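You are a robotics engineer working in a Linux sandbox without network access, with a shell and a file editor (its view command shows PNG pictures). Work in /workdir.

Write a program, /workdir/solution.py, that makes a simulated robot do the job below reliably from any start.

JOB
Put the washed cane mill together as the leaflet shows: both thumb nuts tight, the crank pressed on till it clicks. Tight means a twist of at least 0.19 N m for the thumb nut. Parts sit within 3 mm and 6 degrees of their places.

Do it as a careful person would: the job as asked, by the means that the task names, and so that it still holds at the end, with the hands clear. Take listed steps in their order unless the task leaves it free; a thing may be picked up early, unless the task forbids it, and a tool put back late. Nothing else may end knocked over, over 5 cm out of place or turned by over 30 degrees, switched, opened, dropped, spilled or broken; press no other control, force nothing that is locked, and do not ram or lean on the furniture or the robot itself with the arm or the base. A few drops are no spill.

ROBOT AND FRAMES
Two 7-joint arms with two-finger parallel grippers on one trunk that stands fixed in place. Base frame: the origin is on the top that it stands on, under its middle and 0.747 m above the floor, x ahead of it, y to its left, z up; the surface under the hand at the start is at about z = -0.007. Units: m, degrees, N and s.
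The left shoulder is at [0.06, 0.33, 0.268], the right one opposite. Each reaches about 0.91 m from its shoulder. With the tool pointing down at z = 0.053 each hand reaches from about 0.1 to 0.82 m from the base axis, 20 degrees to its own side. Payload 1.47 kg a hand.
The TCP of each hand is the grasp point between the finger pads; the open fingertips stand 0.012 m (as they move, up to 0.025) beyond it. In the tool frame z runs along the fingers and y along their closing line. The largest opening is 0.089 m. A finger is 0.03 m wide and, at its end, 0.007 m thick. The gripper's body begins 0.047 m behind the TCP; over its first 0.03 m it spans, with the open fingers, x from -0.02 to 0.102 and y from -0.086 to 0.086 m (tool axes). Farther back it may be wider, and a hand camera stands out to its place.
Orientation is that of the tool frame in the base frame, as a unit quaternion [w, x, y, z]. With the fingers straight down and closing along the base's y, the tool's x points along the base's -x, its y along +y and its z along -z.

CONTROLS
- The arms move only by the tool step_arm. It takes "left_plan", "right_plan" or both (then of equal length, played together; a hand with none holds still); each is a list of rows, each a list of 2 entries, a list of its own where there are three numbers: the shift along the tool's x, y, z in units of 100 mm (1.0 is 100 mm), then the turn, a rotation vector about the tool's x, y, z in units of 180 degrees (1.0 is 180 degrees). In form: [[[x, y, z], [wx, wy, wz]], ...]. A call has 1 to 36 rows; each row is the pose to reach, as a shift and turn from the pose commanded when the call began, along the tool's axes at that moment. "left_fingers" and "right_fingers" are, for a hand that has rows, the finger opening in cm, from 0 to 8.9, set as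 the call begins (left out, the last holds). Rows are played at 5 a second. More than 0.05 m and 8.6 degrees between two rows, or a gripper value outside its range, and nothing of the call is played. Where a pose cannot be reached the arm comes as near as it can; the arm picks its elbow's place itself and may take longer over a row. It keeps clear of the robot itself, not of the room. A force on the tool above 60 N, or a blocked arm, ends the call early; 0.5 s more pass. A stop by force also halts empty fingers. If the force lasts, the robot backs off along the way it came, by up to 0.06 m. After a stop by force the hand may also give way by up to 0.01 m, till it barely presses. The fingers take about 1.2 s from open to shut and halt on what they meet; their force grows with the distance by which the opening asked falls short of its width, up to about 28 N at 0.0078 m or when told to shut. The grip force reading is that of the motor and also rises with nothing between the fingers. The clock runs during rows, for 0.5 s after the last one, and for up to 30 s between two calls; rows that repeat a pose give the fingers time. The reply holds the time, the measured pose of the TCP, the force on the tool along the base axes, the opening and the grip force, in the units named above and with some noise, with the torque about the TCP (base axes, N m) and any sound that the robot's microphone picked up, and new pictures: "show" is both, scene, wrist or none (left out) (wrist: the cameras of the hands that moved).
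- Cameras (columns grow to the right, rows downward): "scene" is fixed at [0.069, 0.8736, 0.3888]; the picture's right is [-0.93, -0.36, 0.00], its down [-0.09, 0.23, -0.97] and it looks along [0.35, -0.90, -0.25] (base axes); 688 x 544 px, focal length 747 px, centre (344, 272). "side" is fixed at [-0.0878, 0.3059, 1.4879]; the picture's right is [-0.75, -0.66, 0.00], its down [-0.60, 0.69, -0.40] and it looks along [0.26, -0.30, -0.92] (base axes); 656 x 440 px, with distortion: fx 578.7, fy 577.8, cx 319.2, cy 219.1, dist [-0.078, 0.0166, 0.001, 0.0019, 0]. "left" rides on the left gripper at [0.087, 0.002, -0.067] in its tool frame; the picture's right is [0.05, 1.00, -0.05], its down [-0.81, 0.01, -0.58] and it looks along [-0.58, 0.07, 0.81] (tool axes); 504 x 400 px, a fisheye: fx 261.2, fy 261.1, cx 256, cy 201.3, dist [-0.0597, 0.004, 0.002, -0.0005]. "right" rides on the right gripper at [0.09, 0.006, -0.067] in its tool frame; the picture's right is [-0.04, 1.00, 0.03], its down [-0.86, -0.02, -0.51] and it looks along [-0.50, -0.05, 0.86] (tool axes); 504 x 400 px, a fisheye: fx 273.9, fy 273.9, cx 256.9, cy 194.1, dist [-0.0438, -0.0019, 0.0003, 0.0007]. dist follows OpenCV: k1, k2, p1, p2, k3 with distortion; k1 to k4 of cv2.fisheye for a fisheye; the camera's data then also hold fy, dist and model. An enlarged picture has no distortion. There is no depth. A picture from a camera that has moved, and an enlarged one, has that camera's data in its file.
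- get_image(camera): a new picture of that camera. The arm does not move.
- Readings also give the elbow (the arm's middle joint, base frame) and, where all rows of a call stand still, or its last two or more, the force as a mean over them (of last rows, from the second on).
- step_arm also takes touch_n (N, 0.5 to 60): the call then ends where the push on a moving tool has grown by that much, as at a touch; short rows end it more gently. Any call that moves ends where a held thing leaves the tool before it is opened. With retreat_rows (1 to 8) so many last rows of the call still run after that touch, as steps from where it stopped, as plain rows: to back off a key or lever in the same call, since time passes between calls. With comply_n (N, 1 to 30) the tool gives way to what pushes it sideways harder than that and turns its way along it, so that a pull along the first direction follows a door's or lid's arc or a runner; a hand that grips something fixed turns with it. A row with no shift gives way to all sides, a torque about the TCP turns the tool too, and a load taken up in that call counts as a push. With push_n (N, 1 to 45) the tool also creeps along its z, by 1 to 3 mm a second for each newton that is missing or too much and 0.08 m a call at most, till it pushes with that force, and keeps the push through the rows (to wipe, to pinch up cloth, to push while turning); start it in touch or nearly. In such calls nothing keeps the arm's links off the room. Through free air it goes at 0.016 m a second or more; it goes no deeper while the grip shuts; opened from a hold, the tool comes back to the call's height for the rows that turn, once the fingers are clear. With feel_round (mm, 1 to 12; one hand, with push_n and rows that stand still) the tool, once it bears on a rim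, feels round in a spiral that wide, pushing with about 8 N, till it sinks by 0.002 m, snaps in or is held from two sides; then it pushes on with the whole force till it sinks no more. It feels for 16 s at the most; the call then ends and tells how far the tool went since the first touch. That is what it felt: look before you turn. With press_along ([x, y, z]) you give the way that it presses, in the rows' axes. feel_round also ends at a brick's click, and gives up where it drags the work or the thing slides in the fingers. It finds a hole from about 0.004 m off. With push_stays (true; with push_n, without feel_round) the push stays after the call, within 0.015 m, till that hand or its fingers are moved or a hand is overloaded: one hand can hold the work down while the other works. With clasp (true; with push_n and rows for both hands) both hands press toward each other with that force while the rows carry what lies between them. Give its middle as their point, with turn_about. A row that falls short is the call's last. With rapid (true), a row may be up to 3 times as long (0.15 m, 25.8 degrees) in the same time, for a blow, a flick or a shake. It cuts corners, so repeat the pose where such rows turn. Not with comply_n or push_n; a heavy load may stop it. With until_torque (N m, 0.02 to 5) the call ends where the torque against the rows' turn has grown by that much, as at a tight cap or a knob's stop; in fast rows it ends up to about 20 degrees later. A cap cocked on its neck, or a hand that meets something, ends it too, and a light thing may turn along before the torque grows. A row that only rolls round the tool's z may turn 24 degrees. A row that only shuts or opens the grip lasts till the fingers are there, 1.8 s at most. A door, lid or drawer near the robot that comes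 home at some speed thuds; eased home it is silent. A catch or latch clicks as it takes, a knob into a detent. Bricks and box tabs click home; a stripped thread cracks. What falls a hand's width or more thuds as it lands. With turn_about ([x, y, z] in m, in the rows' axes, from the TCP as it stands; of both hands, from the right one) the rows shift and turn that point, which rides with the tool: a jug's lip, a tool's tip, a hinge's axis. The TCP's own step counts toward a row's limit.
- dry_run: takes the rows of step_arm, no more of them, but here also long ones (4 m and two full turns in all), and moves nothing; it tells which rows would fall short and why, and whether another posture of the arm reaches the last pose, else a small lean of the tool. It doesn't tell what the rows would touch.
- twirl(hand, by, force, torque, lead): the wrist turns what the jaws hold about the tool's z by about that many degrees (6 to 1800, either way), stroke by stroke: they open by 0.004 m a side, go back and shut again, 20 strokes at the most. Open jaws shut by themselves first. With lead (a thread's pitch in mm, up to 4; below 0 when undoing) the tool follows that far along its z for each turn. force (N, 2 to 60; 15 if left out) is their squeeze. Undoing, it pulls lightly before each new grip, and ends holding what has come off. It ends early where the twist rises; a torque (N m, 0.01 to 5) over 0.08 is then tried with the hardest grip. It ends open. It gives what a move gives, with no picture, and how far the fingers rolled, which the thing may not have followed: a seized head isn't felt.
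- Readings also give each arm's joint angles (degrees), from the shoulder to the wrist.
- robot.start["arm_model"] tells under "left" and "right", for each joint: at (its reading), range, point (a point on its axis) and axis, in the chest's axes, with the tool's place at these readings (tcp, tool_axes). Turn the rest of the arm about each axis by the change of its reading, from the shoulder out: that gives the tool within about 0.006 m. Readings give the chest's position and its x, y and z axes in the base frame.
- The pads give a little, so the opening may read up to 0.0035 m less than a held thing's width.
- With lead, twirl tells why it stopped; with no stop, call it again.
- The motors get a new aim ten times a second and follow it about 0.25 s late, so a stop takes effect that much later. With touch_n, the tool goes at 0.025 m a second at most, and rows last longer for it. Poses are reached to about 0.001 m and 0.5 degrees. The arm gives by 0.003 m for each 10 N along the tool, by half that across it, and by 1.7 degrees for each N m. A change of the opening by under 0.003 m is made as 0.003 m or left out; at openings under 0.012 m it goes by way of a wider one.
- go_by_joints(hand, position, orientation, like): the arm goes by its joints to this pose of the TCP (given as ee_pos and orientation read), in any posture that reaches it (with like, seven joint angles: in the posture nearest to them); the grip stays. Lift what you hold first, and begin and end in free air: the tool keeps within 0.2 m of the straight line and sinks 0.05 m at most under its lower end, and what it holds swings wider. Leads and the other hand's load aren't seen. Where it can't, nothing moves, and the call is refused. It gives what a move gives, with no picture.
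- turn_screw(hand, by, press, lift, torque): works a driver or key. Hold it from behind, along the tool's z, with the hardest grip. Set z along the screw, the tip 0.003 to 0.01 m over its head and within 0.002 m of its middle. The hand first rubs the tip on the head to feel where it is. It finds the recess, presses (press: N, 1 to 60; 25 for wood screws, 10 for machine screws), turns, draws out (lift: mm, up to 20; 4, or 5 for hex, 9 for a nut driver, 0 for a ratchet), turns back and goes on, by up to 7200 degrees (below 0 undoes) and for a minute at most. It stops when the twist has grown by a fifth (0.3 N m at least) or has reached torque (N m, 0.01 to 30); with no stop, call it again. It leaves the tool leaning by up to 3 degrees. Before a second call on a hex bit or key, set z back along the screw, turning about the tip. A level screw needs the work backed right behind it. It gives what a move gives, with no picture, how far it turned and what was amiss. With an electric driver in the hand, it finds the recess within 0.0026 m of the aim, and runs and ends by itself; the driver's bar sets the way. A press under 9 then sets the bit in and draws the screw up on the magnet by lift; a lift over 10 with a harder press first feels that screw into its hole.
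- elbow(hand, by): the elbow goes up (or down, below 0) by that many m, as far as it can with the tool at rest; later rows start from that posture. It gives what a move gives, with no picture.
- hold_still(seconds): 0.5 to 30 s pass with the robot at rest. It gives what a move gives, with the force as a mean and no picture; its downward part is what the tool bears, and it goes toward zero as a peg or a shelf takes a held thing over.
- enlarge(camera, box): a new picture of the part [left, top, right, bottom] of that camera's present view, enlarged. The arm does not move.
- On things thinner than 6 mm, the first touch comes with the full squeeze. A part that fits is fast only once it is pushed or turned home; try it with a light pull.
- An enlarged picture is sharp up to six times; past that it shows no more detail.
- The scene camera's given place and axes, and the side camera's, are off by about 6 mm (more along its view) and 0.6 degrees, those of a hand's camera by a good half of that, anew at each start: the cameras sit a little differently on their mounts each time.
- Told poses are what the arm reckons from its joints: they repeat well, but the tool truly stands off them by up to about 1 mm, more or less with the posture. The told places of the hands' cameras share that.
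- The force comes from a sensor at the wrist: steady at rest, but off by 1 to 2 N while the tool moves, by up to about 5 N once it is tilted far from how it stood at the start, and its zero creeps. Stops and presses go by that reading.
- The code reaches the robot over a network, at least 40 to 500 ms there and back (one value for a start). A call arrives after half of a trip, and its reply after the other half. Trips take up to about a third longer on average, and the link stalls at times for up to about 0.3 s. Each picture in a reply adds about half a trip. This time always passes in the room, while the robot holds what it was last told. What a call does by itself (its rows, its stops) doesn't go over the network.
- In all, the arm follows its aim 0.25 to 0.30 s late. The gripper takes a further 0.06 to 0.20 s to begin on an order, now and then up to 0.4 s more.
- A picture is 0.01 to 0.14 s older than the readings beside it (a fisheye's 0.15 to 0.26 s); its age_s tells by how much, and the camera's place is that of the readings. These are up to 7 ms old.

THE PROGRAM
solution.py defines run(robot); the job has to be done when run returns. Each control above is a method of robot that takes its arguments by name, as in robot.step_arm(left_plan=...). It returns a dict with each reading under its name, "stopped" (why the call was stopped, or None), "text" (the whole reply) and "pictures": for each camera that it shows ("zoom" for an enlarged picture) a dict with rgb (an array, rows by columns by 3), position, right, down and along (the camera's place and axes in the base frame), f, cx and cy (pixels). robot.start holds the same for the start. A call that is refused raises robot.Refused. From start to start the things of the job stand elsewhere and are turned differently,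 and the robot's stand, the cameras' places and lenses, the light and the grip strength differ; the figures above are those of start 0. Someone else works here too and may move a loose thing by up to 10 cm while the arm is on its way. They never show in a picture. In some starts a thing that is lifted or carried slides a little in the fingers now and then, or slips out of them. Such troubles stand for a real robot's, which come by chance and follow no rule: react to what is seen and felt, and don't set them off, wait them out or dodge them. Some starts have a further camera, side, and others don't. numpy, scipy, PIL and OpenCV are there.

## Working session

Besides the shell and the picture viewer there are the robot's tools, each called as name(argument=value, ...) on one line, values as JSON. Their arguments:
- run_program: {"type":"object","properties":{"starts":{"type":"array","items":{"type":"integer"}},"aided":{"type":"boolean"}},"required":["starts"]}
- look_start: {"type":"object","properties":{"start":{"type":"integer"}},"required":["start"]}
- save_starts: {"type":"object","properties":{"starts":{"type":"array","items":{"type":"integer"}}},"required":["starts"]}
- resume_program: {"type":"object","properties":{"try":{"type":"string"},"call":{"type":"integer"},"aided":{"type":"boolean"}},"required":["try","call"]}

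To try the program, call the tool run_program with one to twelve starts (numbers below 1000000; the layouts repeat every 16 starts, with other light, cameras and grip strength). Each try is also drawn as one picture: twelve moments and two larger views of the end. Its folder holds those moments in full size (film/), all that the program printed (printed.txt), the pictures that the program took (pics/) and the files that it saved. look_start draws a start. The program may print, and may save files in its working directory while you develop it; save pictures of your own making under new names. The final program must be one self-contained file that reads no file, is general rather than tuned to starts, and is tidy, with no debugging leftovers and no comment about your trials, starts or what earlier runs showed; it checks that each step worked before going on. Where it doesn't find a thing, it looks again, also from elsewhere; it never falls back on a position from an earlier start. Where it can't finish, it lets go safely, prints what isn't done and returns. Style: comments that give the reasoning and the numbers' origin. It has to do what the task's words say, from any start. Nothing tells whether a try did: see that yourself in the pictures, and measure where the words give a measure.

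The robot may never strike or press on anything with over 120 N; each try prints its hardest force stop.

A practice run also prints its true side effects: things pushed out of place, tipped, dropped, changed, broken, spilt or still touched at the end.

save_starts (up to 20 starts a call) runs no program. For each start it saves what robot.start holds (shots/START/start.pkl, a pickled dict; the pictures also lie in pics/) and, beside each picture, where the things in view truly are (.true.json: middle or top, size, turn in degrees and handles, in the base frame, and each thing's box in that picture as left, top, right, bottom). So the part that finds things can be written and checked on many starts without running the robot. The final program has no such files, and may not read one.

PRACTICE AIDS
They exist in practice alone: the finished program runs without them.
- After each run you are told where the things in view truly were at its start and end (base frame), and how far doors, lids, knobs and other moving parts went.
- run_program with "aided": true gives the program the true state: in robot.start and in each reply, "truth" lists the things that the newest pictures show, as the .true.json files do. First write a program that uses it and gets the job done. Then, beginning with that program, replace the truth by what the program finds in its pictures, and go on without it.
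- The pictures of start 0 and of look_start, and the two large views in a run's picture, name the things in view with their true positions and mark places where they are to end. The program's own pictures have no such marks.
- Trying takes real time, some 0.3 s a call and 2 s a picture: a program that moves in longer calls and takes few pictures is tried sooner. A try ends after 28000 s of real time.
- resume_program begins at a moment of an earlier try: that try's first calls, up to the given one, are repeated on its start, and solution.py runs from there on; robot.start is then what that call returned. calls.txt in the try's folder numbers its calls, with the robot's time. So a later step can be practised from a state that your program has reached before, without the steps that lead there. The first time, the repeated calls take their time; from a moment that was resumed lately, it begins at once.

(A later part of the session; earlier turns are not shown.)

```bash
cd /workdir && cat src/d_vision.py src/e_search.py
```

```text
# ----------------------------------------------------------------------------
# Fitting a shape's edges to enlarged (and so undistorted) pictures
# ----------------------------------------------------------------------------

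# Brightness and two colour differences: brass on pine differs in colour more than in brightness.
OPPONENT = np.array([[0.33, 0.34, 0.33], [0.7, -0.7, 0.0], [0.3, 0.3, -0.6]], np.float32)
FAINTEST_EDGE = 4.0     # grey levels; just above what the grain leaves after smoothing


class View:
    """An enlarged picture, the camera's pose, and the hand's own parts that stand in its way."""

    def __init__(self, picture, T, screens=(), gains=(1, 1, 1)):
        self.rgb, self.f, self.gains = picture["rgb"], picture["f"], np.float32(gains)
        self.centre = np.array([picture["cx"], picture["cy"]]) - 0.5
        self.T, self.screens = T, list(screens)

    @property
    def eye(self):
        return self.T[:3, 3]

    def project(self, points):
        q = (points - self.eye) @ self.T[:3, :3]
        return self.centre + self.f * q[..., :2] / np.maximum(q[..., 2:], 1e-3)

    def shows(self, points, border=4):
        uv = self.project(points)
        return np.all((uv > border) & (uv < np.array(self.rgb.shape[1::-1]) - 1 - border), axis=-1)

    def pixels_per_metre(self, points):
        return self.f / ((points - self.eye) @ self.T[:3, 2])

    def on_level(self, uv, z):
        rays = np.column_stack([(uv - self.centre) / self.f, np.ones(len(uv))]) @ self.T[:3, :3].T
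        return self.eye + rays * ((z - self.eye[2]) / np.minimum(rays[:, 2:], -0.2))

    def visible(self, points, others):
        seen = self.shows(points)
        if seen.any():
            # Only bodies near the line of sight can hide anything.
            middle = points[seen].mean(0)
            spread, line = norm(points[seen] - middle).max(), self.eye - middle
            for body in (*self.screens, *others):
                along = np.clip((body.middle - middle) @ line / (line @ line), 0, 1)
                if seen.any() and norm(body.middle - middle - along * line) < body.radius + spread:
                    seen[seen] = ~body.hides(points[seen], self.eye)
        return seen

    def edges_of(self, body, others):
        """Edge points of the body (in its own frame) that this picture ought to show."""
        points, tangents = body.shape.seen_edges(body.local(self.eye))
        world = body.world(points)
        across = norm(np.cross(tangents @ body.T[:3, :3].T, unit(world - self.eye))) > 0.3
        seen = across & self.visible(world, others)
        return points[seen], tangents[seen]

    def find_edges(self, points, tangents, reach, slide):
        """Looks across each predicted edge for the real one, within reach (m).

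        Gives the offsets in pixels, their contrast, their direction, and how an offset changes as its point moves."""
        uv, scale = self.project(points), self.pixels_per_metre(points)
        along = unit(self.project(points + 1e-4 * tangents) - uv)
        across = along[:, ::-1] * [1, -1]
        span = max(3.0, reach * np.median(scale))
        step, blur = span / 9, max(1.0, span / 12)
        side = 2 * blur
        grid = (slide + uv[:, None, None] + across[:, None, None] * (np.arange(-11, 12) * step)[:, None]
                + along[:, None, None] * np.array([-side, 0, side])[:, None, None])
        u0, v0 = np.maximum(grid.min((0, 1, 2)) - 3 * blur, 0).astype(int)
        u1, v1 = np.maximum(grid.max((0, 1, 2)) + 3 * blur, 0).astype(int) + 2
        crop = self.rgb[v0:v1, u0:u1]
        if not crop.size:
            return np.zeros(len(uv)), np.zeros(len(uv)), across, np.zeros((len(uv), 3))
        image = cv2.GaussianBlur(cv2.transform(crop.astype(np.float32), OPPONENT), (0, 0), blur)
        strip = cv2.remap(image, (grid - [u0, v0]).reshape(len(uv), -1, 2).astype(np.float32), None,
                          cv2.INTER_LINEAR, borderMode=cv2.BORDER_REPLICATE).reshape(len(uv), 3, 23, 3)
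        # A step of height h, blurred, has the slope h / (2.5 blur). Edges that run over 30 degrees off cancel out.
        rise = norm((strip[:, :, 2:] - strip[:, :, :-2]).mean(1)) / (2 * step)
        skew = norm(strip[:, 2, 1:-1] - strip[:, 0, 1:-1]) / (2 * side)
        left, mid, right = rise[:, :-2], rise[:, 1:-1], rise[:, 2:]
        contrast = np.sqrt(np.maximum(mid ** 2 - 3 * skew[:, 1:-1] ** 2, 0)) * 2.5 * blur
        contrast *= (mid >= left) & (mid > right) & (contrast > FAINTEST_EDGE)
        offset = (np.arange(-9, 10) + 0.5 * (right - left) / np.maximum(2 * mid - left - right, 1e-6)) * step
        best = np.argmax(contrast / (contrast + 15) * np.exp(-(np.arange(-9, 10) / 8) ** 2), axis=1)
        rows = np.arange(len(uv))
        slope = np.column_stack([across, -dot(across, uv - self.centre) / self.f]) * scale[:, None]
        return np.clip(offset[rows, best], -span, span), contrast[rows, best], across, slope @ self.T[:3, :3].T


def fit(body, views, others=(), reach=0.004, give=(0.01,) * 3, lean=(10.0,) * 3, axes=np.eye(3)):
    """Moves the body so that its edges lie on those in the pictures; returns the share of them that do,
    in the direction where it is least: a plank's joint or a board's rim bears out one direction alone.

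    give (m) and lean (degrees), along and round `axes`, say how far the first guess may be off."""
    guess, pivot, count = body.T, body.middle, 6 + 2 * len(views)
    # Pictures from different postures disagree by 0.15 % of their distance, so each may slide that far.
    slides = np.repeat([0.0015 * view.f if len(views) > 1 else 0.01 for view in views], 2)
    stiffness, slid = 1 / np.r_[give, np.radians(lean), slides] ** 2, np.zeros(len(slides))
    reaches = [reach * 0.55 ** i for i in range(9) if reach * 0.55 ** i > 0.0007] + [0.0005, 0.0005]
    edges, seen_at = [], None
    body.support = body.seen = body.evidence = 0
    for reach in reaches:
        if seen_at is None or norm(apply(body.T - seen_at, body.shape.corners * MM)).max() > 0.004:
            edges, seen_at = [view.edges_of(body, others) for view in views], body.T
        rows = []
        for i, (view, (points, tangents)) in enumerate(zip(views, edges)):
            if len(points) > 5:
                world, J = body.world(points), np.zeros((len(points), count))
                offset, contrast, across, slope = view.find_edges(world, tangents @ body.T[:3, :3].T, reach,
                                                                  slid[2 * i:2 * i + 2])
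                # An edge is good to half a pixel, and the drawing to 0.1 mm.
                scale = view.pixels_per_metre(world)
                noise = np.hypot(0.5, 0.0001 * scale)
                J[:, :3], J[:, 3:6], J[:, 6 + 2 * i:8 + 2 * i] = slope @ axes, np.cross(world - body.middle, slope) @ axes, across
                rows.append(np.column_stack([J / noise[:, None], offset / noise, contrast,
                                             np.maximum(reach * scale / noise, 4)]))
        if not rows:
            return 0.0
        rows = np.vstack(rows)
        J, (offset, contrast, limit) = rows[:, :count], rows[:, count:].T
        gone = np.r_[(body.middle - pivot) @ axes, np.radians(turn_vector(body.T @ invert(guess))) @ axes, slid]
        move = np.zeros(count)
        for tight in (1.2, 0.8, 0.6, 0.6):
            weight = contrast / (contrast + 10) * np.maximum(1 - ((offset - J @ move) / (tight * limit)) ** 2, 0) ** 2
            # Neighbouring points err together, and coarse rounds are less sure than fine ones.
            weight *= 0.2 * (4 / limit) ** 2
            move = np.linalg.solve((J.T * weight) @ J + np.diag(stiffness), (J.T * weight) @ offset - stiffness * gone)
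        body.T = shift(axes @ move[:3]) @ turn(axes @ np.degrees(move[3:6]), about=body.middle) @ body.T
        slid += move[6:]
    found, normals = (contrast > 0) & (np.abs(offset - J @ move) < 2.5), unit(J[:, :3])
    slack = 0.12 * len(found) * np.eye(3)
    shares = np.linalg.solve(normals.T @ normals + slack, normals[found].T @ normals[found] + found.mean() * slack)
    body.support, body.seen = np.linalg.eigvals(shares).real.min(), len(found)
    body.evidence = 2 * found.sum() - len(found)
    return body.support


# ----------------------------------------------------------------------------
# Searching a picture for a kind of part
# ----------------------------------------------------------------------------

# Hue from and to (degrees), saturation from and to; wide, since light and paint vary.
COLOURS = {"green": (105, 185, 0.18, 1), "yellow": (26, 72, 0.4, 1), "red": (-30, 22, 0.38, 1),
           "brown": (-5, 36, 0.25, 1), "grey": (0, 360, 0, 0.2)}
DIRECTIONS = 8      # edge directions told apart
FEATURES = 72       # edge points in a template
CELL = 100 * MM     # over this much of the table, a part looks the same wherever it lies


class Part(Body):
    def __init__(self, kind, T, size):
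        super().__init__(kind.shape, T, size)
        self.kind, self.fitted, self.likeness = kind, False, 1.0

    @property
    def bottom(self):
        return self.world(self.shape.hull)[:, 2].min()

    def twin(self):
        """What is easily taken for this part: a roller with the other axle, or the part itself upside down."""
        if self.kind.turns == TEETH:
            return Part(LONG_ROLLER if self.kind is SHORT_ROLLER else SHORT_ROLLER, self.T, self.size)
        if not self.kind.turns or self.kind is FEED_PLATE:
            return Part(self.kind, turn(self.T[:3, 0], 180, self.middle) @ self.T, self.size)
        return None

    def square_up(self):
        """A part that stands upright to within a millimetre at its rim does so exactly."""
        if np.radians(angle(self.T[:3, 2], Z)) * self.radius < 0.001:
            self.T = swing(self.T[:3, 2], Z, self.middle) @ self.T

    def overlaps(self, other):
        apart = norm(self.middle - other.middle)
        return apart < 0.012 or apart < self.radius + other.radius and any(
            np.mean(a.distance(b.world(b.shape.core)) < 0) > 0.08 for a, b in ((self, other), (other, self)))

    def turned_from(self, T):
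        """Degrees between this pose and T, not counting turns that leave the part looking the same."""
        lean = angle(self.T[:3, 2], T[:3, 2])
        if not self.kind.turns or lean > 90:
            return lean
        spin = turn_vector(invert(T) @ swing(self.T[:3, 2], T[:3, 2]) @ self.T)[2]
        return np.hypot(lean, wrap(spin, 360 / self.kind.turns))


def colour_gains(views):
    """Most of what lies round the mill is the grey table top: these gains make it grey."""
    pixels = np.vstack([cv2.resize(view.rgb, (60, 60), interpolation=cv2.INTER_AREA).reshape(-1, 3) for view in views]) + 1.0
    tints = pixels / pixels.mean(1, keepdims=True)
    tint = np.median(tints, axis=0)
    return 1 / np.median(tints[np.argsort(norm(tints - tint))[:len(tints) // 3]], axis=0)


def colour_mask(rgb, gains, colours):
    hue, saturation, _ = cv2.split(cv2.cvtColor(rgb * gains + np.float32(4), cv2.COLOR_RGB2HSV))
    mask = np.zeros(hue.shape, bool)
    for h0, h1, s0, s1 in map(COLOURS.get, colours):
        mask |= ((hue - h0) % 360 <= h1 - h0) & (saturation >= s0) & (saturation <= s1)
    return mask


def edge_maps(rgb):
    """For each direction, how much every pixel looks like an edge that runs so (0 to 255)."""
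    image = cv2.GaussianBlur(cv2.transform(rgb.astype(np.float32), OPPONENT), (0, 0), 0.7)
    gx, gy = (cv2.Sobel(image, cv2.CV_32F, i, 1 - i, scale=1 / 8) for i in (1, 0))
    c, s = dot(gy, gy) - dot(gx, gx), -2 * dot(gx, gy)
    energy = np.hypot(c, s) + 1e-6
    # Strength levels off early, so that a dark nut on a dark table counts like a bright cup.
    strength = 255 * energy / (energy + (1 + 0.015 * image[..., 0]) ** 2)
    return [(strength * np.maximum((c * np.cos(a) + s * np.sin(a)) / energy, 0) ** 2).astype(np.uint8)
            for a in np.arange(DIRECTIONS) * 2 * np.pi / DIRECTIONS]


@functools.cache
def template(shape, direction):
    points, tangents = shape.seen_edges(shape.middle + 400 * unit(direction))
    across = norm(np.cross(tangents, unit(direction))) > 0.5
    chosen = np.linspace(0, across.sum() - 1, FEATURES).astype(int)
    return np.array([points[across][chosen] - shape.middle, tangents[across][chosen]])


def attitudes(kind, fallen):
    """Each way of lying, at every heading that looks different."""
    for rest in kind.rests + kind.falls * fallen:
        upright = abs(rest[2, 2]) > 0.999
        span = 360 if not upright else 360 // kind.turns if kind.turns else 1
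        for heading in range(0, span, 15):
            yield turn(Z, heading) @ rest


class Matcher:
    """Lays templates over edge maps that are smeared and thinned out by a stride."""

    def __init__(self, view, maps, zoom, stride, shape, size, level):
        self.view, self.zoom, self.shape, self.scale, self.level = view, zoom / stride, shape, size * MM, level
        smear = np.ones((max(3, 2 * stride - 1),) * 2)
        self.maps = np.array([cv2.dilate(m, smear)[::stride, ::stride] for m in maps])
        self.pad = int(2 * shape.radius + CELL / MM) // stride + 2
        self.padded = np.pad(self.maps, ((0, 0), (self.pad,) * 2, (self.pad,) * 2))

    def middles(self, turns, pixel):
        drop = ((self.shape.hull - self.shape.middle) @ turns[:, 2].T).min(0) * self.scale
        return self.view.on_level(np.tile(np.divide(pixel, self.zoom), (len(turns), 1)), self.level - drop[:, None])

    def scores(self, turns, corner, side):
        """Mean edge strength under each turned template, with its middle at each pixel of a square."""
        view, centre = self.view, np.add(corner, side / 2)
        middles = self.middles(turns, centre)
        directions = np.round(unit(np.einsum("ni,nij->nj", view.eye - middles, turns)) * 3).astype(int)
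        features = np.array([template(self.shape, tuple(d)) for d in directions.tolist()])
        features = features @ np.swapaxes(turns, 1, 2)[:, None] * self.scale
        points = view.project(middles[:, None] + features[:, 0])
        slant = np.round(bearing(view.project(middles[:, None] + features.sum(1)) - points) / 180 * DIRECTIONS)
        windows = np.lib.stride_tricks.sliding_window_view(self.padded, (side, side), (1, 2))
        at = np.clip(np.round(points * self.zoom - side / 2) + self.pad, 0, np.array(windows.shape[2:0:-1]) - 1).astype(int)
        return windows[slant.astype(int) % DIRECTIONS, at[..., 1], at[..., 0]].sum(1, dtype=np.uint16) / np.float32(255 * FEATURES)

    def everywhere(self, turns, side):
        rows, columns = self.maps.shape[1:]
        scores = np.zeros((len(turns), rows + side, columns + side), np.float32)
        for row, column in itertools.product(range(0, rows, side), range(0, columns, side)):
            near = self.maps[:, max(row - 8, 0):row + side + 8, max(column - 8, 0):column + side + 8]
            if (near.max((1, 2)) > 128).sum() >= DIRECTIONS / 2:
                scores[:, row:row + side, column:column + side] = self.scores(turns, (column, row), side)
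        return scores[:, :rows, :columns]

    def best_near(self, kind, R, uv):
        spread = [0] if not kind.turns and abs(R[2, 2]) > 0.999 else np.arange(-9, 10, 3)
        turns = np.array([turn(Z, a)[:3, :3] @ R for a in spread])
        corner = np.round(uv * self.zoom).astype(int) - 6
        scores = self.scores(turns, corner, 13)
        i, row, column = np.unravel_index(scores.argmax(), scores.shape)
        T = pose(turns[i], self.middles(turns[[i]], corner + [column, row])[0]) @ shift(-self.shape.middle * self.scale)
        return scores.max(), Part(kind, T, self.scale / MM)


def search(view, kinds, level, size, fallen=False):
    """Likely places of such parts lying at about that level: for each a score and its rival poses, the best first."""
    middle = view.on_level(np.array([view.rgb.shape[1::-1]]) / 2, level)
    zoom = min(1.0, 1000 / view.pixels_per_metre(middle)[0])
    per_metre = view.pixels_per_metre(middle)[0] * zoom
    small = cv2.resize(view.rgb, None, fx=zoom, fy=zoom, interpolation=cv2.INTER_AREA)
    maps, places = edge_maps(small), []
    for kind in kinds:
        tinted = maps * cv2.dilate(colour_mask(small, view.gains, kind.colours).astype(np.uint8), np.ones((5, 5)))
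        # Headings 15 degrees apart leave the far ends an eighth of the radius off: the first pass allows for that.
        stride = int(np.clip(round(kind.shape.radius * MM * per_metre / 11), 2, 8))
        coarse, fine = (Matcher(view, tinted, zoom, s, kind.shape, size, level) for s in (stride, (stride + 2) // 4))
        turns = np.array(list(attitudes(kind, fallen)))[:, :3, :3]
        scores = coarse.everywhere(turns, int(CELL * per_metre / stride))
        best = scores.max(0)
        peaks = (best > 0.42) & (best >= cv2.dilate(best, np.ones((9, 9))))
        for row, column in sorted(np.argwhere(peaks), key=lambda rc: -best[tuple(rc)])[:kind.count + 3]:
            around = scores[:, max(row - 2, 0):row + 3, max(column - 2, 0):column + 3].max((1, 2))
            rivals = sorted((fine.best_near(kind, turns[i], np.array([column, row]) / coarse.zoom)
                             for i in np.argsort(-around)[:10] if around[i] > 0.8 * around.max()), key=lambda r: -r[0])
            distinct = []
            for score, part in rivals:
                if score > 0.8 * rivals[0][0] and all(part.turned_from(other.T) > 15 for other in distinct):
                    distinct.append(part)
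            places.append((rivals[0][0], distinct))
    return sorted(places, key=lambda place: -place[0])
```

```bash
cd /workdir && cat src/f_arm.py src/g_scene.py
```

```text
# ----------------------------------------------------------------------------
# An arm with its hand and camera
# ----------------------------------------------------------------------------

# From arm_model: shoulder to elbow, elbow to wrist, the two offsets from there to the TCP,
# and the angles by which the roll joints' axes lie off the two links.
UPPER_ARM, FOREARM, WRIST_OUT, WRIST_BACK = 0.2977, 0.3512, 0.076, 0.247
UPPER_SKEW, FORE_SKEW = 10.2, 12.75
UPPER_LINK = Shape([rod(85, -80, 340)], step=20)
WIDEST = 0.089
DOWN = np.diag([1.0, -1, -1, 1])    # fingers down, camera toward +x


class Trouble(Exception):
    """A step did not go as planned; the caller looks again and plans anew."""


class Refusal(Trouble):
    """The robot would not make a move, and stands as before."""


class Lost(Trouble):
    """A part is no longer where it was thought to be."""

    def __init__(self, part, how):
        super().__init__(f"the {part.kind.name} {how}")
        self.part = part


def fingertip(width):
    """How far the tips stand beyond the TCP: they ride on 55 mm links, from 12 mm when open to 25 mm."""
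    return np.sqrt(0.055 ** 2 - (width / 2 - 0.009) ** 2) - 0.030


def camera_pose(picture):
    u, _, vt = np.linalg.svd(np.array([picture["right"], picture["down"], picture["along"]]).T)
    return pose(u @ vt, picture["position"])


@functools.cache
def finger_shape(width_mm):
    tip = fingertip(width_mm * MM) / MM
    return Shape([box((-17, 17), (width_mm / 2 - 1.5, width_mm / 2 + 9), (tip - 43, tip + 1)),
                  box((-10, 10), (width_mm / 2, width_mm / 2 + 17), (tip - 75, tip - 4))], step=10)


@functools.cache
def hand_balls(width_mm, gap_mm):
    """The hand as balls (x, y, z, radius; tool frame, m), open by a gap on each side of a part that wide.
    The radii hold the clearance wanted: 0.7 mm at the pads, 3 mm elsewhere."""
    tip, y = fingertip(width_mm * MM) / MM, width_mm / 2 + gap_mm
    half = [(x, y + 3, tip - back, 3.7) for back in (3, 10, 18, 27, 37) for x in (-12.5, -6, 0, 6, 12.5)]
    half += [(x, y + 3, tip - 1.2, 2.4) for x in (-14.7, 14.7)]
    half += [(x, y + 8, tip - back, 7) for back in (13, 23, 33, 44) for x in (-3, 3)]
    half += [(0, y + 12, tip - 48, 12), (0, y + 26, tip - 61, 12), (0, y + 39, tip - 73, 14), (0, 50, -72, 14)]
    half += [(x, across, -59, 15) for x in (-12, 12) for across in (10, 24, 38)]
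    half += [(0, 24, -78, 30), (0, 18, -105, 36), (0, 13, -135, 41), (-45, 7, -93, 16), (-45, 7, -110, 16)]
    balls = [(x, side * y, z, r) for x, y, z, r in half for side in (-1, 1)]
    balls += [(0, 0, -175, 45), (0, 0, -210, 45), (0, 0, -247, 52), (48, 0, -114, 12), (66, 0, -102, 12)]
    return np.array(balls) * MM


class Arm:
    def __init__(self, robot, side):
        self.robot, self.side = robot, side
        self.model, self.chest = robot.start["arm_model"][side], np.array(robot.start["chest position"])
        self.shoulder = self.chest + self.model["point"][0]
        # The left arm's roll joints count the other way round.
        self.signs = np.array([1] * 7 if side == "right" else [-1, 1, -1, 1, -1, 1, -1])
        self.lens = robot.start["pictures"][side]
        self.read(robot.start)
        self.aim, self.mount = self.T, invert(self.T) @ camera_pose(self.lens)
        self.correction = np.eye(4)     # from the camera's told pose to its true one
        self.gains = np.ones(3)         # take the colour cast out of this camera's pictures
        self.parked = False
        self.held = self.hold = None    # the part in the fingers, and its pose in the tool frame
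        self.grasp = None
        self.sounds = ""

    def read(self, reply):
        w, x, y, z = reply[self.side + "_orientation"]
        self.T = pose(Rotation.from_quat([x, y, z, w]).as_matrix(), reply[self.side + "_ee_pos"])
        self.width = reply[self.side + "_gripper_width"]
        self.force, self.torque = np.array(reply[self.side + "_ft_force"]), np.array(reply[self.side + "_torque"])
        self.joints = self.signs * reply[self.side + "_joint angles"]
        return reply

    def call(self, control, aim=None, **arguments):
        """Rows count from the commanded pose, which isn't told: it is kept track of as `aim`."""
        try:
            reply = self.read(getattr(self.robot, control)(**arguments))
        except self.robot.Refused as refusal:
            raise Refusal(f"{control} was refused: {refusal}") from None
        self.aim = self.T if aim is None or reply["stopped"] else aim
        self.sounds += str(reply.get("heard", ""))
        if self.held:
            self.held.T = self.T @ self.hold
            if "left the tool" in (reply["stopped"] or "") or self.width < 0.4 * self.grasp.width:
                part, self.held = self.held, None
                raise Lost(part, "slipped out of the fingers")
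        return reply

    def posture(self, T):
        """Joint angles for tool poses with the elbow straight up, whether they are in easy reach, and points along the forearm."""
        x, z = T[..., :3, 0], T[..., :3, 2]
        wrist = flange = T[..., :3, 3] - WRIST_BACK * z - self.shoulder
        for i in range(10):
            out, length = unit(wrist * [1, 1, 0]), np.clip(norm(wrist), 0.06, UPPER_ARM + FOREARM - 1e-4)
            rise = np.arcsin(unit(wrist)[..., 2])
            upper = rise + np.arccos((UPPER_ARM ** 2 + length ** 2 - FOREARM ** 2) / (2 * UPPER_ARM * length))
            fore = (rise - np.arccos((FOREARM ** 2 + length ** 2 - UPPER_ARM ** 2) / (2 * FOREARM * length))
                    - np.radians(FORE_SKEW))
            along, hinge = out * np.cos(fore)[..., None] + Z * np.sin(fore)[..., None], np.cross(out, Z)
            offset = unit(along - dot(along, z)[..., None] * z if i else np.cross(hinge, z))
            change = flange - WRIST_OUT * offset - wrist
            wrist = wrist + change * (0.6 if i else 1)
        bent = np.cross(z, offset)
        j2 = 90 - np.degrees(upper) - UPPER_SKEW
        j5 = np.degrees(np.arctan2(dot(np.cross(hinge, bent), along), dot(hinge, bent)))
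        j7 = np.degrees(np.arctan2(dot(np.cross(offset, x), z), dot(offset, x)))
        joints = np.stack([bearing(out), j2, 0 * j2, 90 - j2 - np.degrees(fore), j5, angle(along, z), j7], -1)
        # Keep off the stretched and the folded arm, the straight wrist, the own column and the joints' ends.
        easy = ((norm(wrist) < 0.635) & (norm(wrist[..., :2]) > 0.125) & (norm(change) < 0.003)
                & np.all((joints > [-115, -90, -1, 0, -125, 13, -155]) & (joints < [115, 100, 1, 176, 125, 150, 155]), axis=-1))
        elbow = UPPER_ARM * (out * np.cos(upper)[..., None] + Z * np.sin(upper)[..., None])
        return joints, easy, self.shoulder + np.array([wrist + share * (elbow - wrist) for share in (0, 0.2, 0.4, 0.6, 0.8, 1)])

    def tool_at(self, joints):
        T = pose(np.transpose(self.model["tool_axes"]), self.model["tcp"])
        for point, axis, degrees in reversed(list(zip(self.model["point"], self.model["axis"],
                                                      self.signs * joints - self.model["at"]))):
            T = turn(axis, degrees, np.array(point)) @ T
        return shift(self.chest) @ T

    def balls(self, T, width, gap=0.0):
        """Middles and radii of the balls that stand for the hand, its camera and the forearm."""
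        hand = np.vstack([hand_balls(round(width / MM), round(gap / MM)), [*apply(self.mount, -0.013 * Z), 0.022]])
        forearm = np.moveaxis(self.posture(T)[2], 0, -2)
        return np.concatenate([apply(T, hand[:, :3]), forearm], axis=-2), np.r_[hand[:, 3], [0.055] * 6]

    def elbow_room(self, middles, radii):
        """The gap that such balls leave to this arm's upper link and to the other arm, which waits upright."""
        hand, upper = middles[..., :-6, :] - self.shoulder, middles[..., -1:, :] - self.shoulder
        along = np.clip(dot(hand, upper) / UPPER_ARM ** 2, 0, 1)
        own = norm(hand - along[..., None] * upper) - radii[:-6] - 0.072
        other = norm(middles[..., :2] - self.shoulder[:2] * [1, -1]) - radii - np.where(middles[..., 2] > 0.15, 0.125, 0.07)
        return np.minimum(own.min(-1), other.min(-1))

    def held_out(self, azimuth, radius):
        return shift(self.shoulder) @ turn(Z, azimuth) @ shift((radius, 0, 0.11)) @ DOWN

    def swing_to(self, T):
        """By the joints, which also puts the elbow back up: under rows alone it drifts sideways."""
        x, y, z, w = Rotation.from_matrix(T[:3, :3]).as_quat().tolist()
        return self.call("go_by_joints", T, hand=self.side, position=T[:3, 3].tolist(), orientation=[w, x, y, z],
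                         like=(self.signs * self.posture(T)[0]).tolist())

    def play(self, poses, fingers=None, **options):
        if fingers is not None:
            options[self.side + "_fingers"] = float(np.clip(fingers, 0, WIDEST) * 100)
        for i in range(0, len(poses), 36):
            steps = invert(self.aim) @ np.array(poses[i:i + 36])
            rows = np.stack([steps[:, :3, 3] * 10, turn_vector(steps) / 180], axis=1)
            reply = self.call("step_arm", self.aim @ steps[-1], **{self.side + "_plan": rows.tolist()}, **options)
            if reply["stopped"]:
                break
        return reply

    def move(self, T, **options):
        """A straight move that must get through. At 12 mm a row, a blow would end below 120 N:
        60 N at the stop, and 50 N more for the 15 mm that the arm runs on."""
        if stopped := self.play(line(self.aim, T, 0.012) + [T], **options)["stopped"]:
            raise Trouble(stopped)
        log('home', (self.T[:3, 3] - T[:3, 3]) / MM, turn_vector(self.T @ invert(T)))  #D
        if norm(self.T[:3, 3] - T[:3, 3]) > 0.005:
            raise Trouble("the arm fell short of its aim")
        # The arm ends some 0.4 mm off, mostly by chance, so only a share of that is put down to sag.
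        self.aim = blend(T, self.T, 0.25)

    def rise(self, height):
        self.move(shift(height * Z) @ self.aim)

    def feel_to(self, T, force, step=0.0015):
        """Creeps toward T, and tells whether something pushed back on the way."""
        way = unit(T[:3, 3] - self.aim[:3, 3])
        stopped = self.play(line(self.aim, T, step), touch_n=force)["stopped"]
        if stopped:
            self.aim = shift(way * (way @ (self.T[:3, 3] - T[:3, 3]))) @ T
        return bool(stopped)

    def press(self, force):
        """Pushes along the tool. The arm gives by 0.3 mm a newton, so its aim then lies that much deeper."""
        aim, along = self.aim, self.aim[:3, 2]
        self.play([aim] * 8, push_n=force)
        self.aim = shift(along * (along @ (self.T[:3, 3] - aim[:3, 3] - 0.0003 * self.force))) @ aim

    def settle(self, fingers=None):
        """Stands still till the pictures, which lag by a quarter of a second, have caught up."""
        if fingers is not None and abs(fingers - self.width) > 0.003:
            return self.play([self.aim] * 2, fingers)
        return self.call("hold_still", self.aim, seconds=0.5)

    def look(self, points):
        """An enlarged picture that takes in these points."""
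        q = apply(invert(self.T @ self.mount @ self.correction), np.asarray(points))
        off_axis = np.arctan2(norm(q[:, :2]), q[:, 2])
        bent = off_axis * np.polyval([*self.lens["dist"][::-1], 1], off_axis ** 2)
        uv = unit(q[:, :2]) * bent[:, None] * [self.lens["f"], self.lens["fy"]] + [self.lens["cx"], self.lens["cy"]]
        limit = np.array(self.lens["rgb"].shape[1::-1])
        # No use in enlarging over six times; a box that is too wide can't be undistorted.
        half = np.clip(np.ptp(uv, axis=0).max() / 2, limit[0] / 12, 170)
        middle = np.clip((uv.min(0) + uv.max(0)) / 2, half, limit - half)
        box = [int(v) for v in (*(middle - half), *(middle + half))]
        picture = self.robot.enlarge(camera=self.side, box=box)["pictures"]["zoom"]
        # The camera's pose is told with more digits than the tool's; the mount's place improves with each reading.
        told = camera_pose(picture)
        T = told @ invert(self.mount)
        self.mount = shift(0.1 * (T[:3, 3] - self.T[:3, 3]) @ T[:3, :3]) @ self.mount
        self.T = told @ invert(self.mount)
        return View(picture, told @ self.correction, self.screens(self.T, self.width), self.gains)

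    def close_up(self, body):
        return self.look(ball(body.middle, 1.15 * body.radius + 0.004))

    def faces(self, point):
        camera = self.T @ self.mount
        return angle(point - camera[:3, 3], camera[:3, 2]) < 42

    def screens(self, T, width):
        """What the arm itself puts in its camera's way: the fingers and the upper link."""
        link = shift(self.shoulder) @ swing(Z, self.posture(T)[2][-1] - self.shoulder)
        return [Body(UPPER_LINK, link), *(Body(finger_shape(round(width / MM)), T @ turn(Z, a)) for a in (0, 180))]


def ball(middle, radius):
    return middle + radius * np.vstack([np.eye(3), -np.eye(3)])


def line(A, B, step):
    """Rows from A to B (without A), at most a step and 8 degrees apart."""
    n = int(max(norm(B[:3, 3] - A[:3, 3]) / step, norm(turn_vector(B @ invert(A))) / 8)) + 1
    return [blend(A, B, (i + 1) / n) for i in range(n)]


# ----------------------------------------------------------------------------
# What is known to stand on the table
# ----------------------------------------------------------------------------

DOUBT = 0.87        # a find counts for less if seen from one side only, or if it came to nothing before
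FAINT, LIKELY, SURE = 0.4, 0.52, 0.72       # likenesses: real parts reach 0.6 to 0.95, chance matches seldom 0.5


class Scene:
    def __init__(self):
        self.mill, self.parts = None, []
        self.lost = []      # where parts were last seen that have not been looked for since
        self.doubts = []    # finds that came to nothing

    @property
    def level(self):
        return self.mill.T[2, 3] if self.mill else 0.0

    @property
    def ceiling(self):
        """The height that clears the studs (0.16 m) and whatever has been fitted so far by 25 mm."""
        return max([self.level + 0.165] + [part.world(part.shape.corners)[:, 2].max() for part in self.parts if part.fitted]) + 0.025

    def fixtures(self):
        fixed = [Body(shape, np.eye(4)) for shape in STANDS]
        if mill := self.mill:
            fixed += [Body(shape, mill.T @ shift(np.multiply(middle, MM)), mill.size) for middle, shape in BOARDS]
            fixed += [mill, *(Body(shape, mill.T) for shape in FURNITURE)]
        return fixed

    def bodies(self, *without):
        return [body for body in self.fixtures() + self.parts if body not in without]

    def room(self, middles, radii, bodies, enough=0.01):
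        """The narrowest gap between each set of balls and the table or the bodies, counted up to `enough`."""
        points, reach = middles.reshape(-1, 3), np.broadcast_to(radii, middles.shape[:-1]).ravel()
        gaps = np.minimum(points[:, 2] - self.level - reach, enough)
        low, high = (points.T - reach - enough), (points.T + reach + enough)
        for body in bodies:
            corners = body.world(body.shape.corners)
            near = np.flatnonzero(low[2] < corners[:, 2].max())
            for i in (1, 0):
                near = near[(low[i, near] < corners[:, i].max()) & (high[i, near] > corners[:, i].min())]
            if len(near):
                gaps[near] = np.minimum(gaps[near], body.distance(points[near]) - reach[near])
        return gaps.reshape(middles.shape[:-1]).min(-1)

    def lay_down(self, part, eye):
        """One picture hardly tells how far off a small part is: slide it along the line of sight till it rests."""
        ray = (eye - part.middle) / (eye - part.middle)[2]
        hull = part.world(part.shape.skin)
        lifts = self.level - hull[:, 2].min() + np.arange(0, 0.055, 0.0015)
        sunk = -self.room(hull + lifts[:, None, None] * ray, 0.0, self.fixtures(), enough=0)
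        # Brushing a wall is no reason to lift it onto the wall.
        best = np.argmin(sunk + lifts / 4)
        part.T = shift(lifts[best] * ray) @ part.T
        return sunk[best] < 0.005

    def short_of(self, kind):
        return kind.count - sum(part.kind is kind for part in self.parts)

    def loose(self):
        return [part for part in self.parts if not part.fitted]

    def forget(self, part):
        self.parts.remove(part)
        self.lost.append(np.r_[part.middle[:2], self.level])
        self.doubts.append(part)

    def on_table(self, point, border=0):
        x, y, _ = self.mill.local(point)
        return TABLE_X[0] + border < x < TABLE_X[1] - border and TABLE_Y[0] + border < y < TABLE_Y[1] - border

    def showing(self, part, views, share=0.5):
        """Of the pictures that show so much of the part, the best one from each standpoint."""
        core, others = part.world(part.shape.core[:50]), self.bodies(part)
        ranked = sorted(((view.visible(core, others).mean(), i) for i, view in enumerate(views) if view.shows(part.middle)))
        return list({tuple(views[i].eye.round(2)): views[i] for seen, i in ranked if seen > share}.values())[-3:]

    def likeness(self, part, views, reach=0.004, give=(0.005, 0.005, 0.002), lean=(6, 6, 10), axes=np.eye(3), instead_of=None):
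        """Fits the part to the pictures, and tells how well its edges and its colour are borne out."""
        others, tints = self.bodies(part, instead_of), []
        fit(part, views, others, reach, give, lean, axes)
        if part.kind.turns == TEETH:
            # Teeth that start far out of step don't pull into step by themselves.
            trials = [Body(part.shape, part.T @ turn(Z, third * 120 / TEETH), part.size) for third in (-1, 1)]
            for trial in trials:
                fit(trial, views, others, 0.002, give, lean, axes)
            vars(part).update(vars(max(part, *trials, key=lambda body: body.evidence)))
        core = part.world(part.shape.core[:50])
        for view in views:
            u, v = view.project(core[view.visible(core, others)]).round().astype(int).T
            if len(u):
                tints.append(colour_mask(view.rgb[None, v, u], view.gains, part.kind.colours).mean())
        part.likeness = part.support * min(np.mean(tints or [0]) / 0.6, 1)
        return part.likeness

    def true_twin(self, part, views):
        """The part as it was just fitted, or its twin if that explains clearly more edges."""
        if twin := part.twin():
            self.likeness(twin, views, reach=0.002, instead_of=part)
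            if twin.evidence > part.evidence + 0.02 * part.seen:
                return twin
        return part

    def examine(self, score, rivals, eye, views):
        """The rival pose that explains most edges. What matches well in one picture only may stand on something."""
        rivals = [part for part in rivals[:4] if self.lay_down(part, eye)]
        raised = [Part(part.kind, shift(lift * unit(eye - part.middle)) @ part.T, part.size)
                  for part in rivals[:1] for lift in (0.006, 0.012, 0.019)]
        tried = []
        for parts in (rivals, raised):
            tried += [part for part in parts if self.likeness(part, self.showing(part, views)) > 0.6 * LIKELY]
            if score < 0.6 or any(part.likeness > SURE for part in tried):
                break
        if not tried:
            return None
        best = max(tried, key=lambda part: part.evidence)
        views = self.showing(best, views)
        best = self.true_twin(best, views)
        doubts = sum(part.kind is best.kind and norm(part.middle - best.middle) < 0.008 for part in self.doubts)
        best.likeness *= DOUBT ** (doubts + (len(views) < 2))
        return best

    def recognise(self, views, fallen=False):
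        """Adds the missing parts that these pictures show."""
        wanted, found, tried = [kind for kind in KINDS if self.short_of(kind)], [], []
        places = [(score, rivals, view.eye) for view in views
                  for score, rivals in search(view, wanted, self.level + 0.003, self.mill.size, fallen) if score > 0.45]
        for score, rivals, eye in sorted(places, key=lambda place: -place[0]):
            first, sure = rivals[0], [part for part in found if part.likeness > SURE]
            if (self.on_table(first.middle) and sum(part.kind is first.kind for part in sure) < self.short_of(first.kind)
                    and sum(kind is first.kind and norm(middle - first.middle) < 0.015 for kind, middle in tried) < 2
                    and self.lay_down(first, eye) and not any(map(first.overlaps, self.parts + sure))):
                tried.append((first.kind, first.middle))
                found += filter(None, [self.examine(score, rivals, eye, views)])
        self.found = found  #D
        for part in sorted(found, key=lambda part: -part.likeness):
            if part.likeness > LIKELY and self.short_of(part.kind) and not any(map(part.overlaps, self.parts)):
                self.parts.append(part)
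                log('found', part.kind.name, part.likeness, part.middle / MM, 'tilt', angle(part.T[:3, 2], Z))  #D
```

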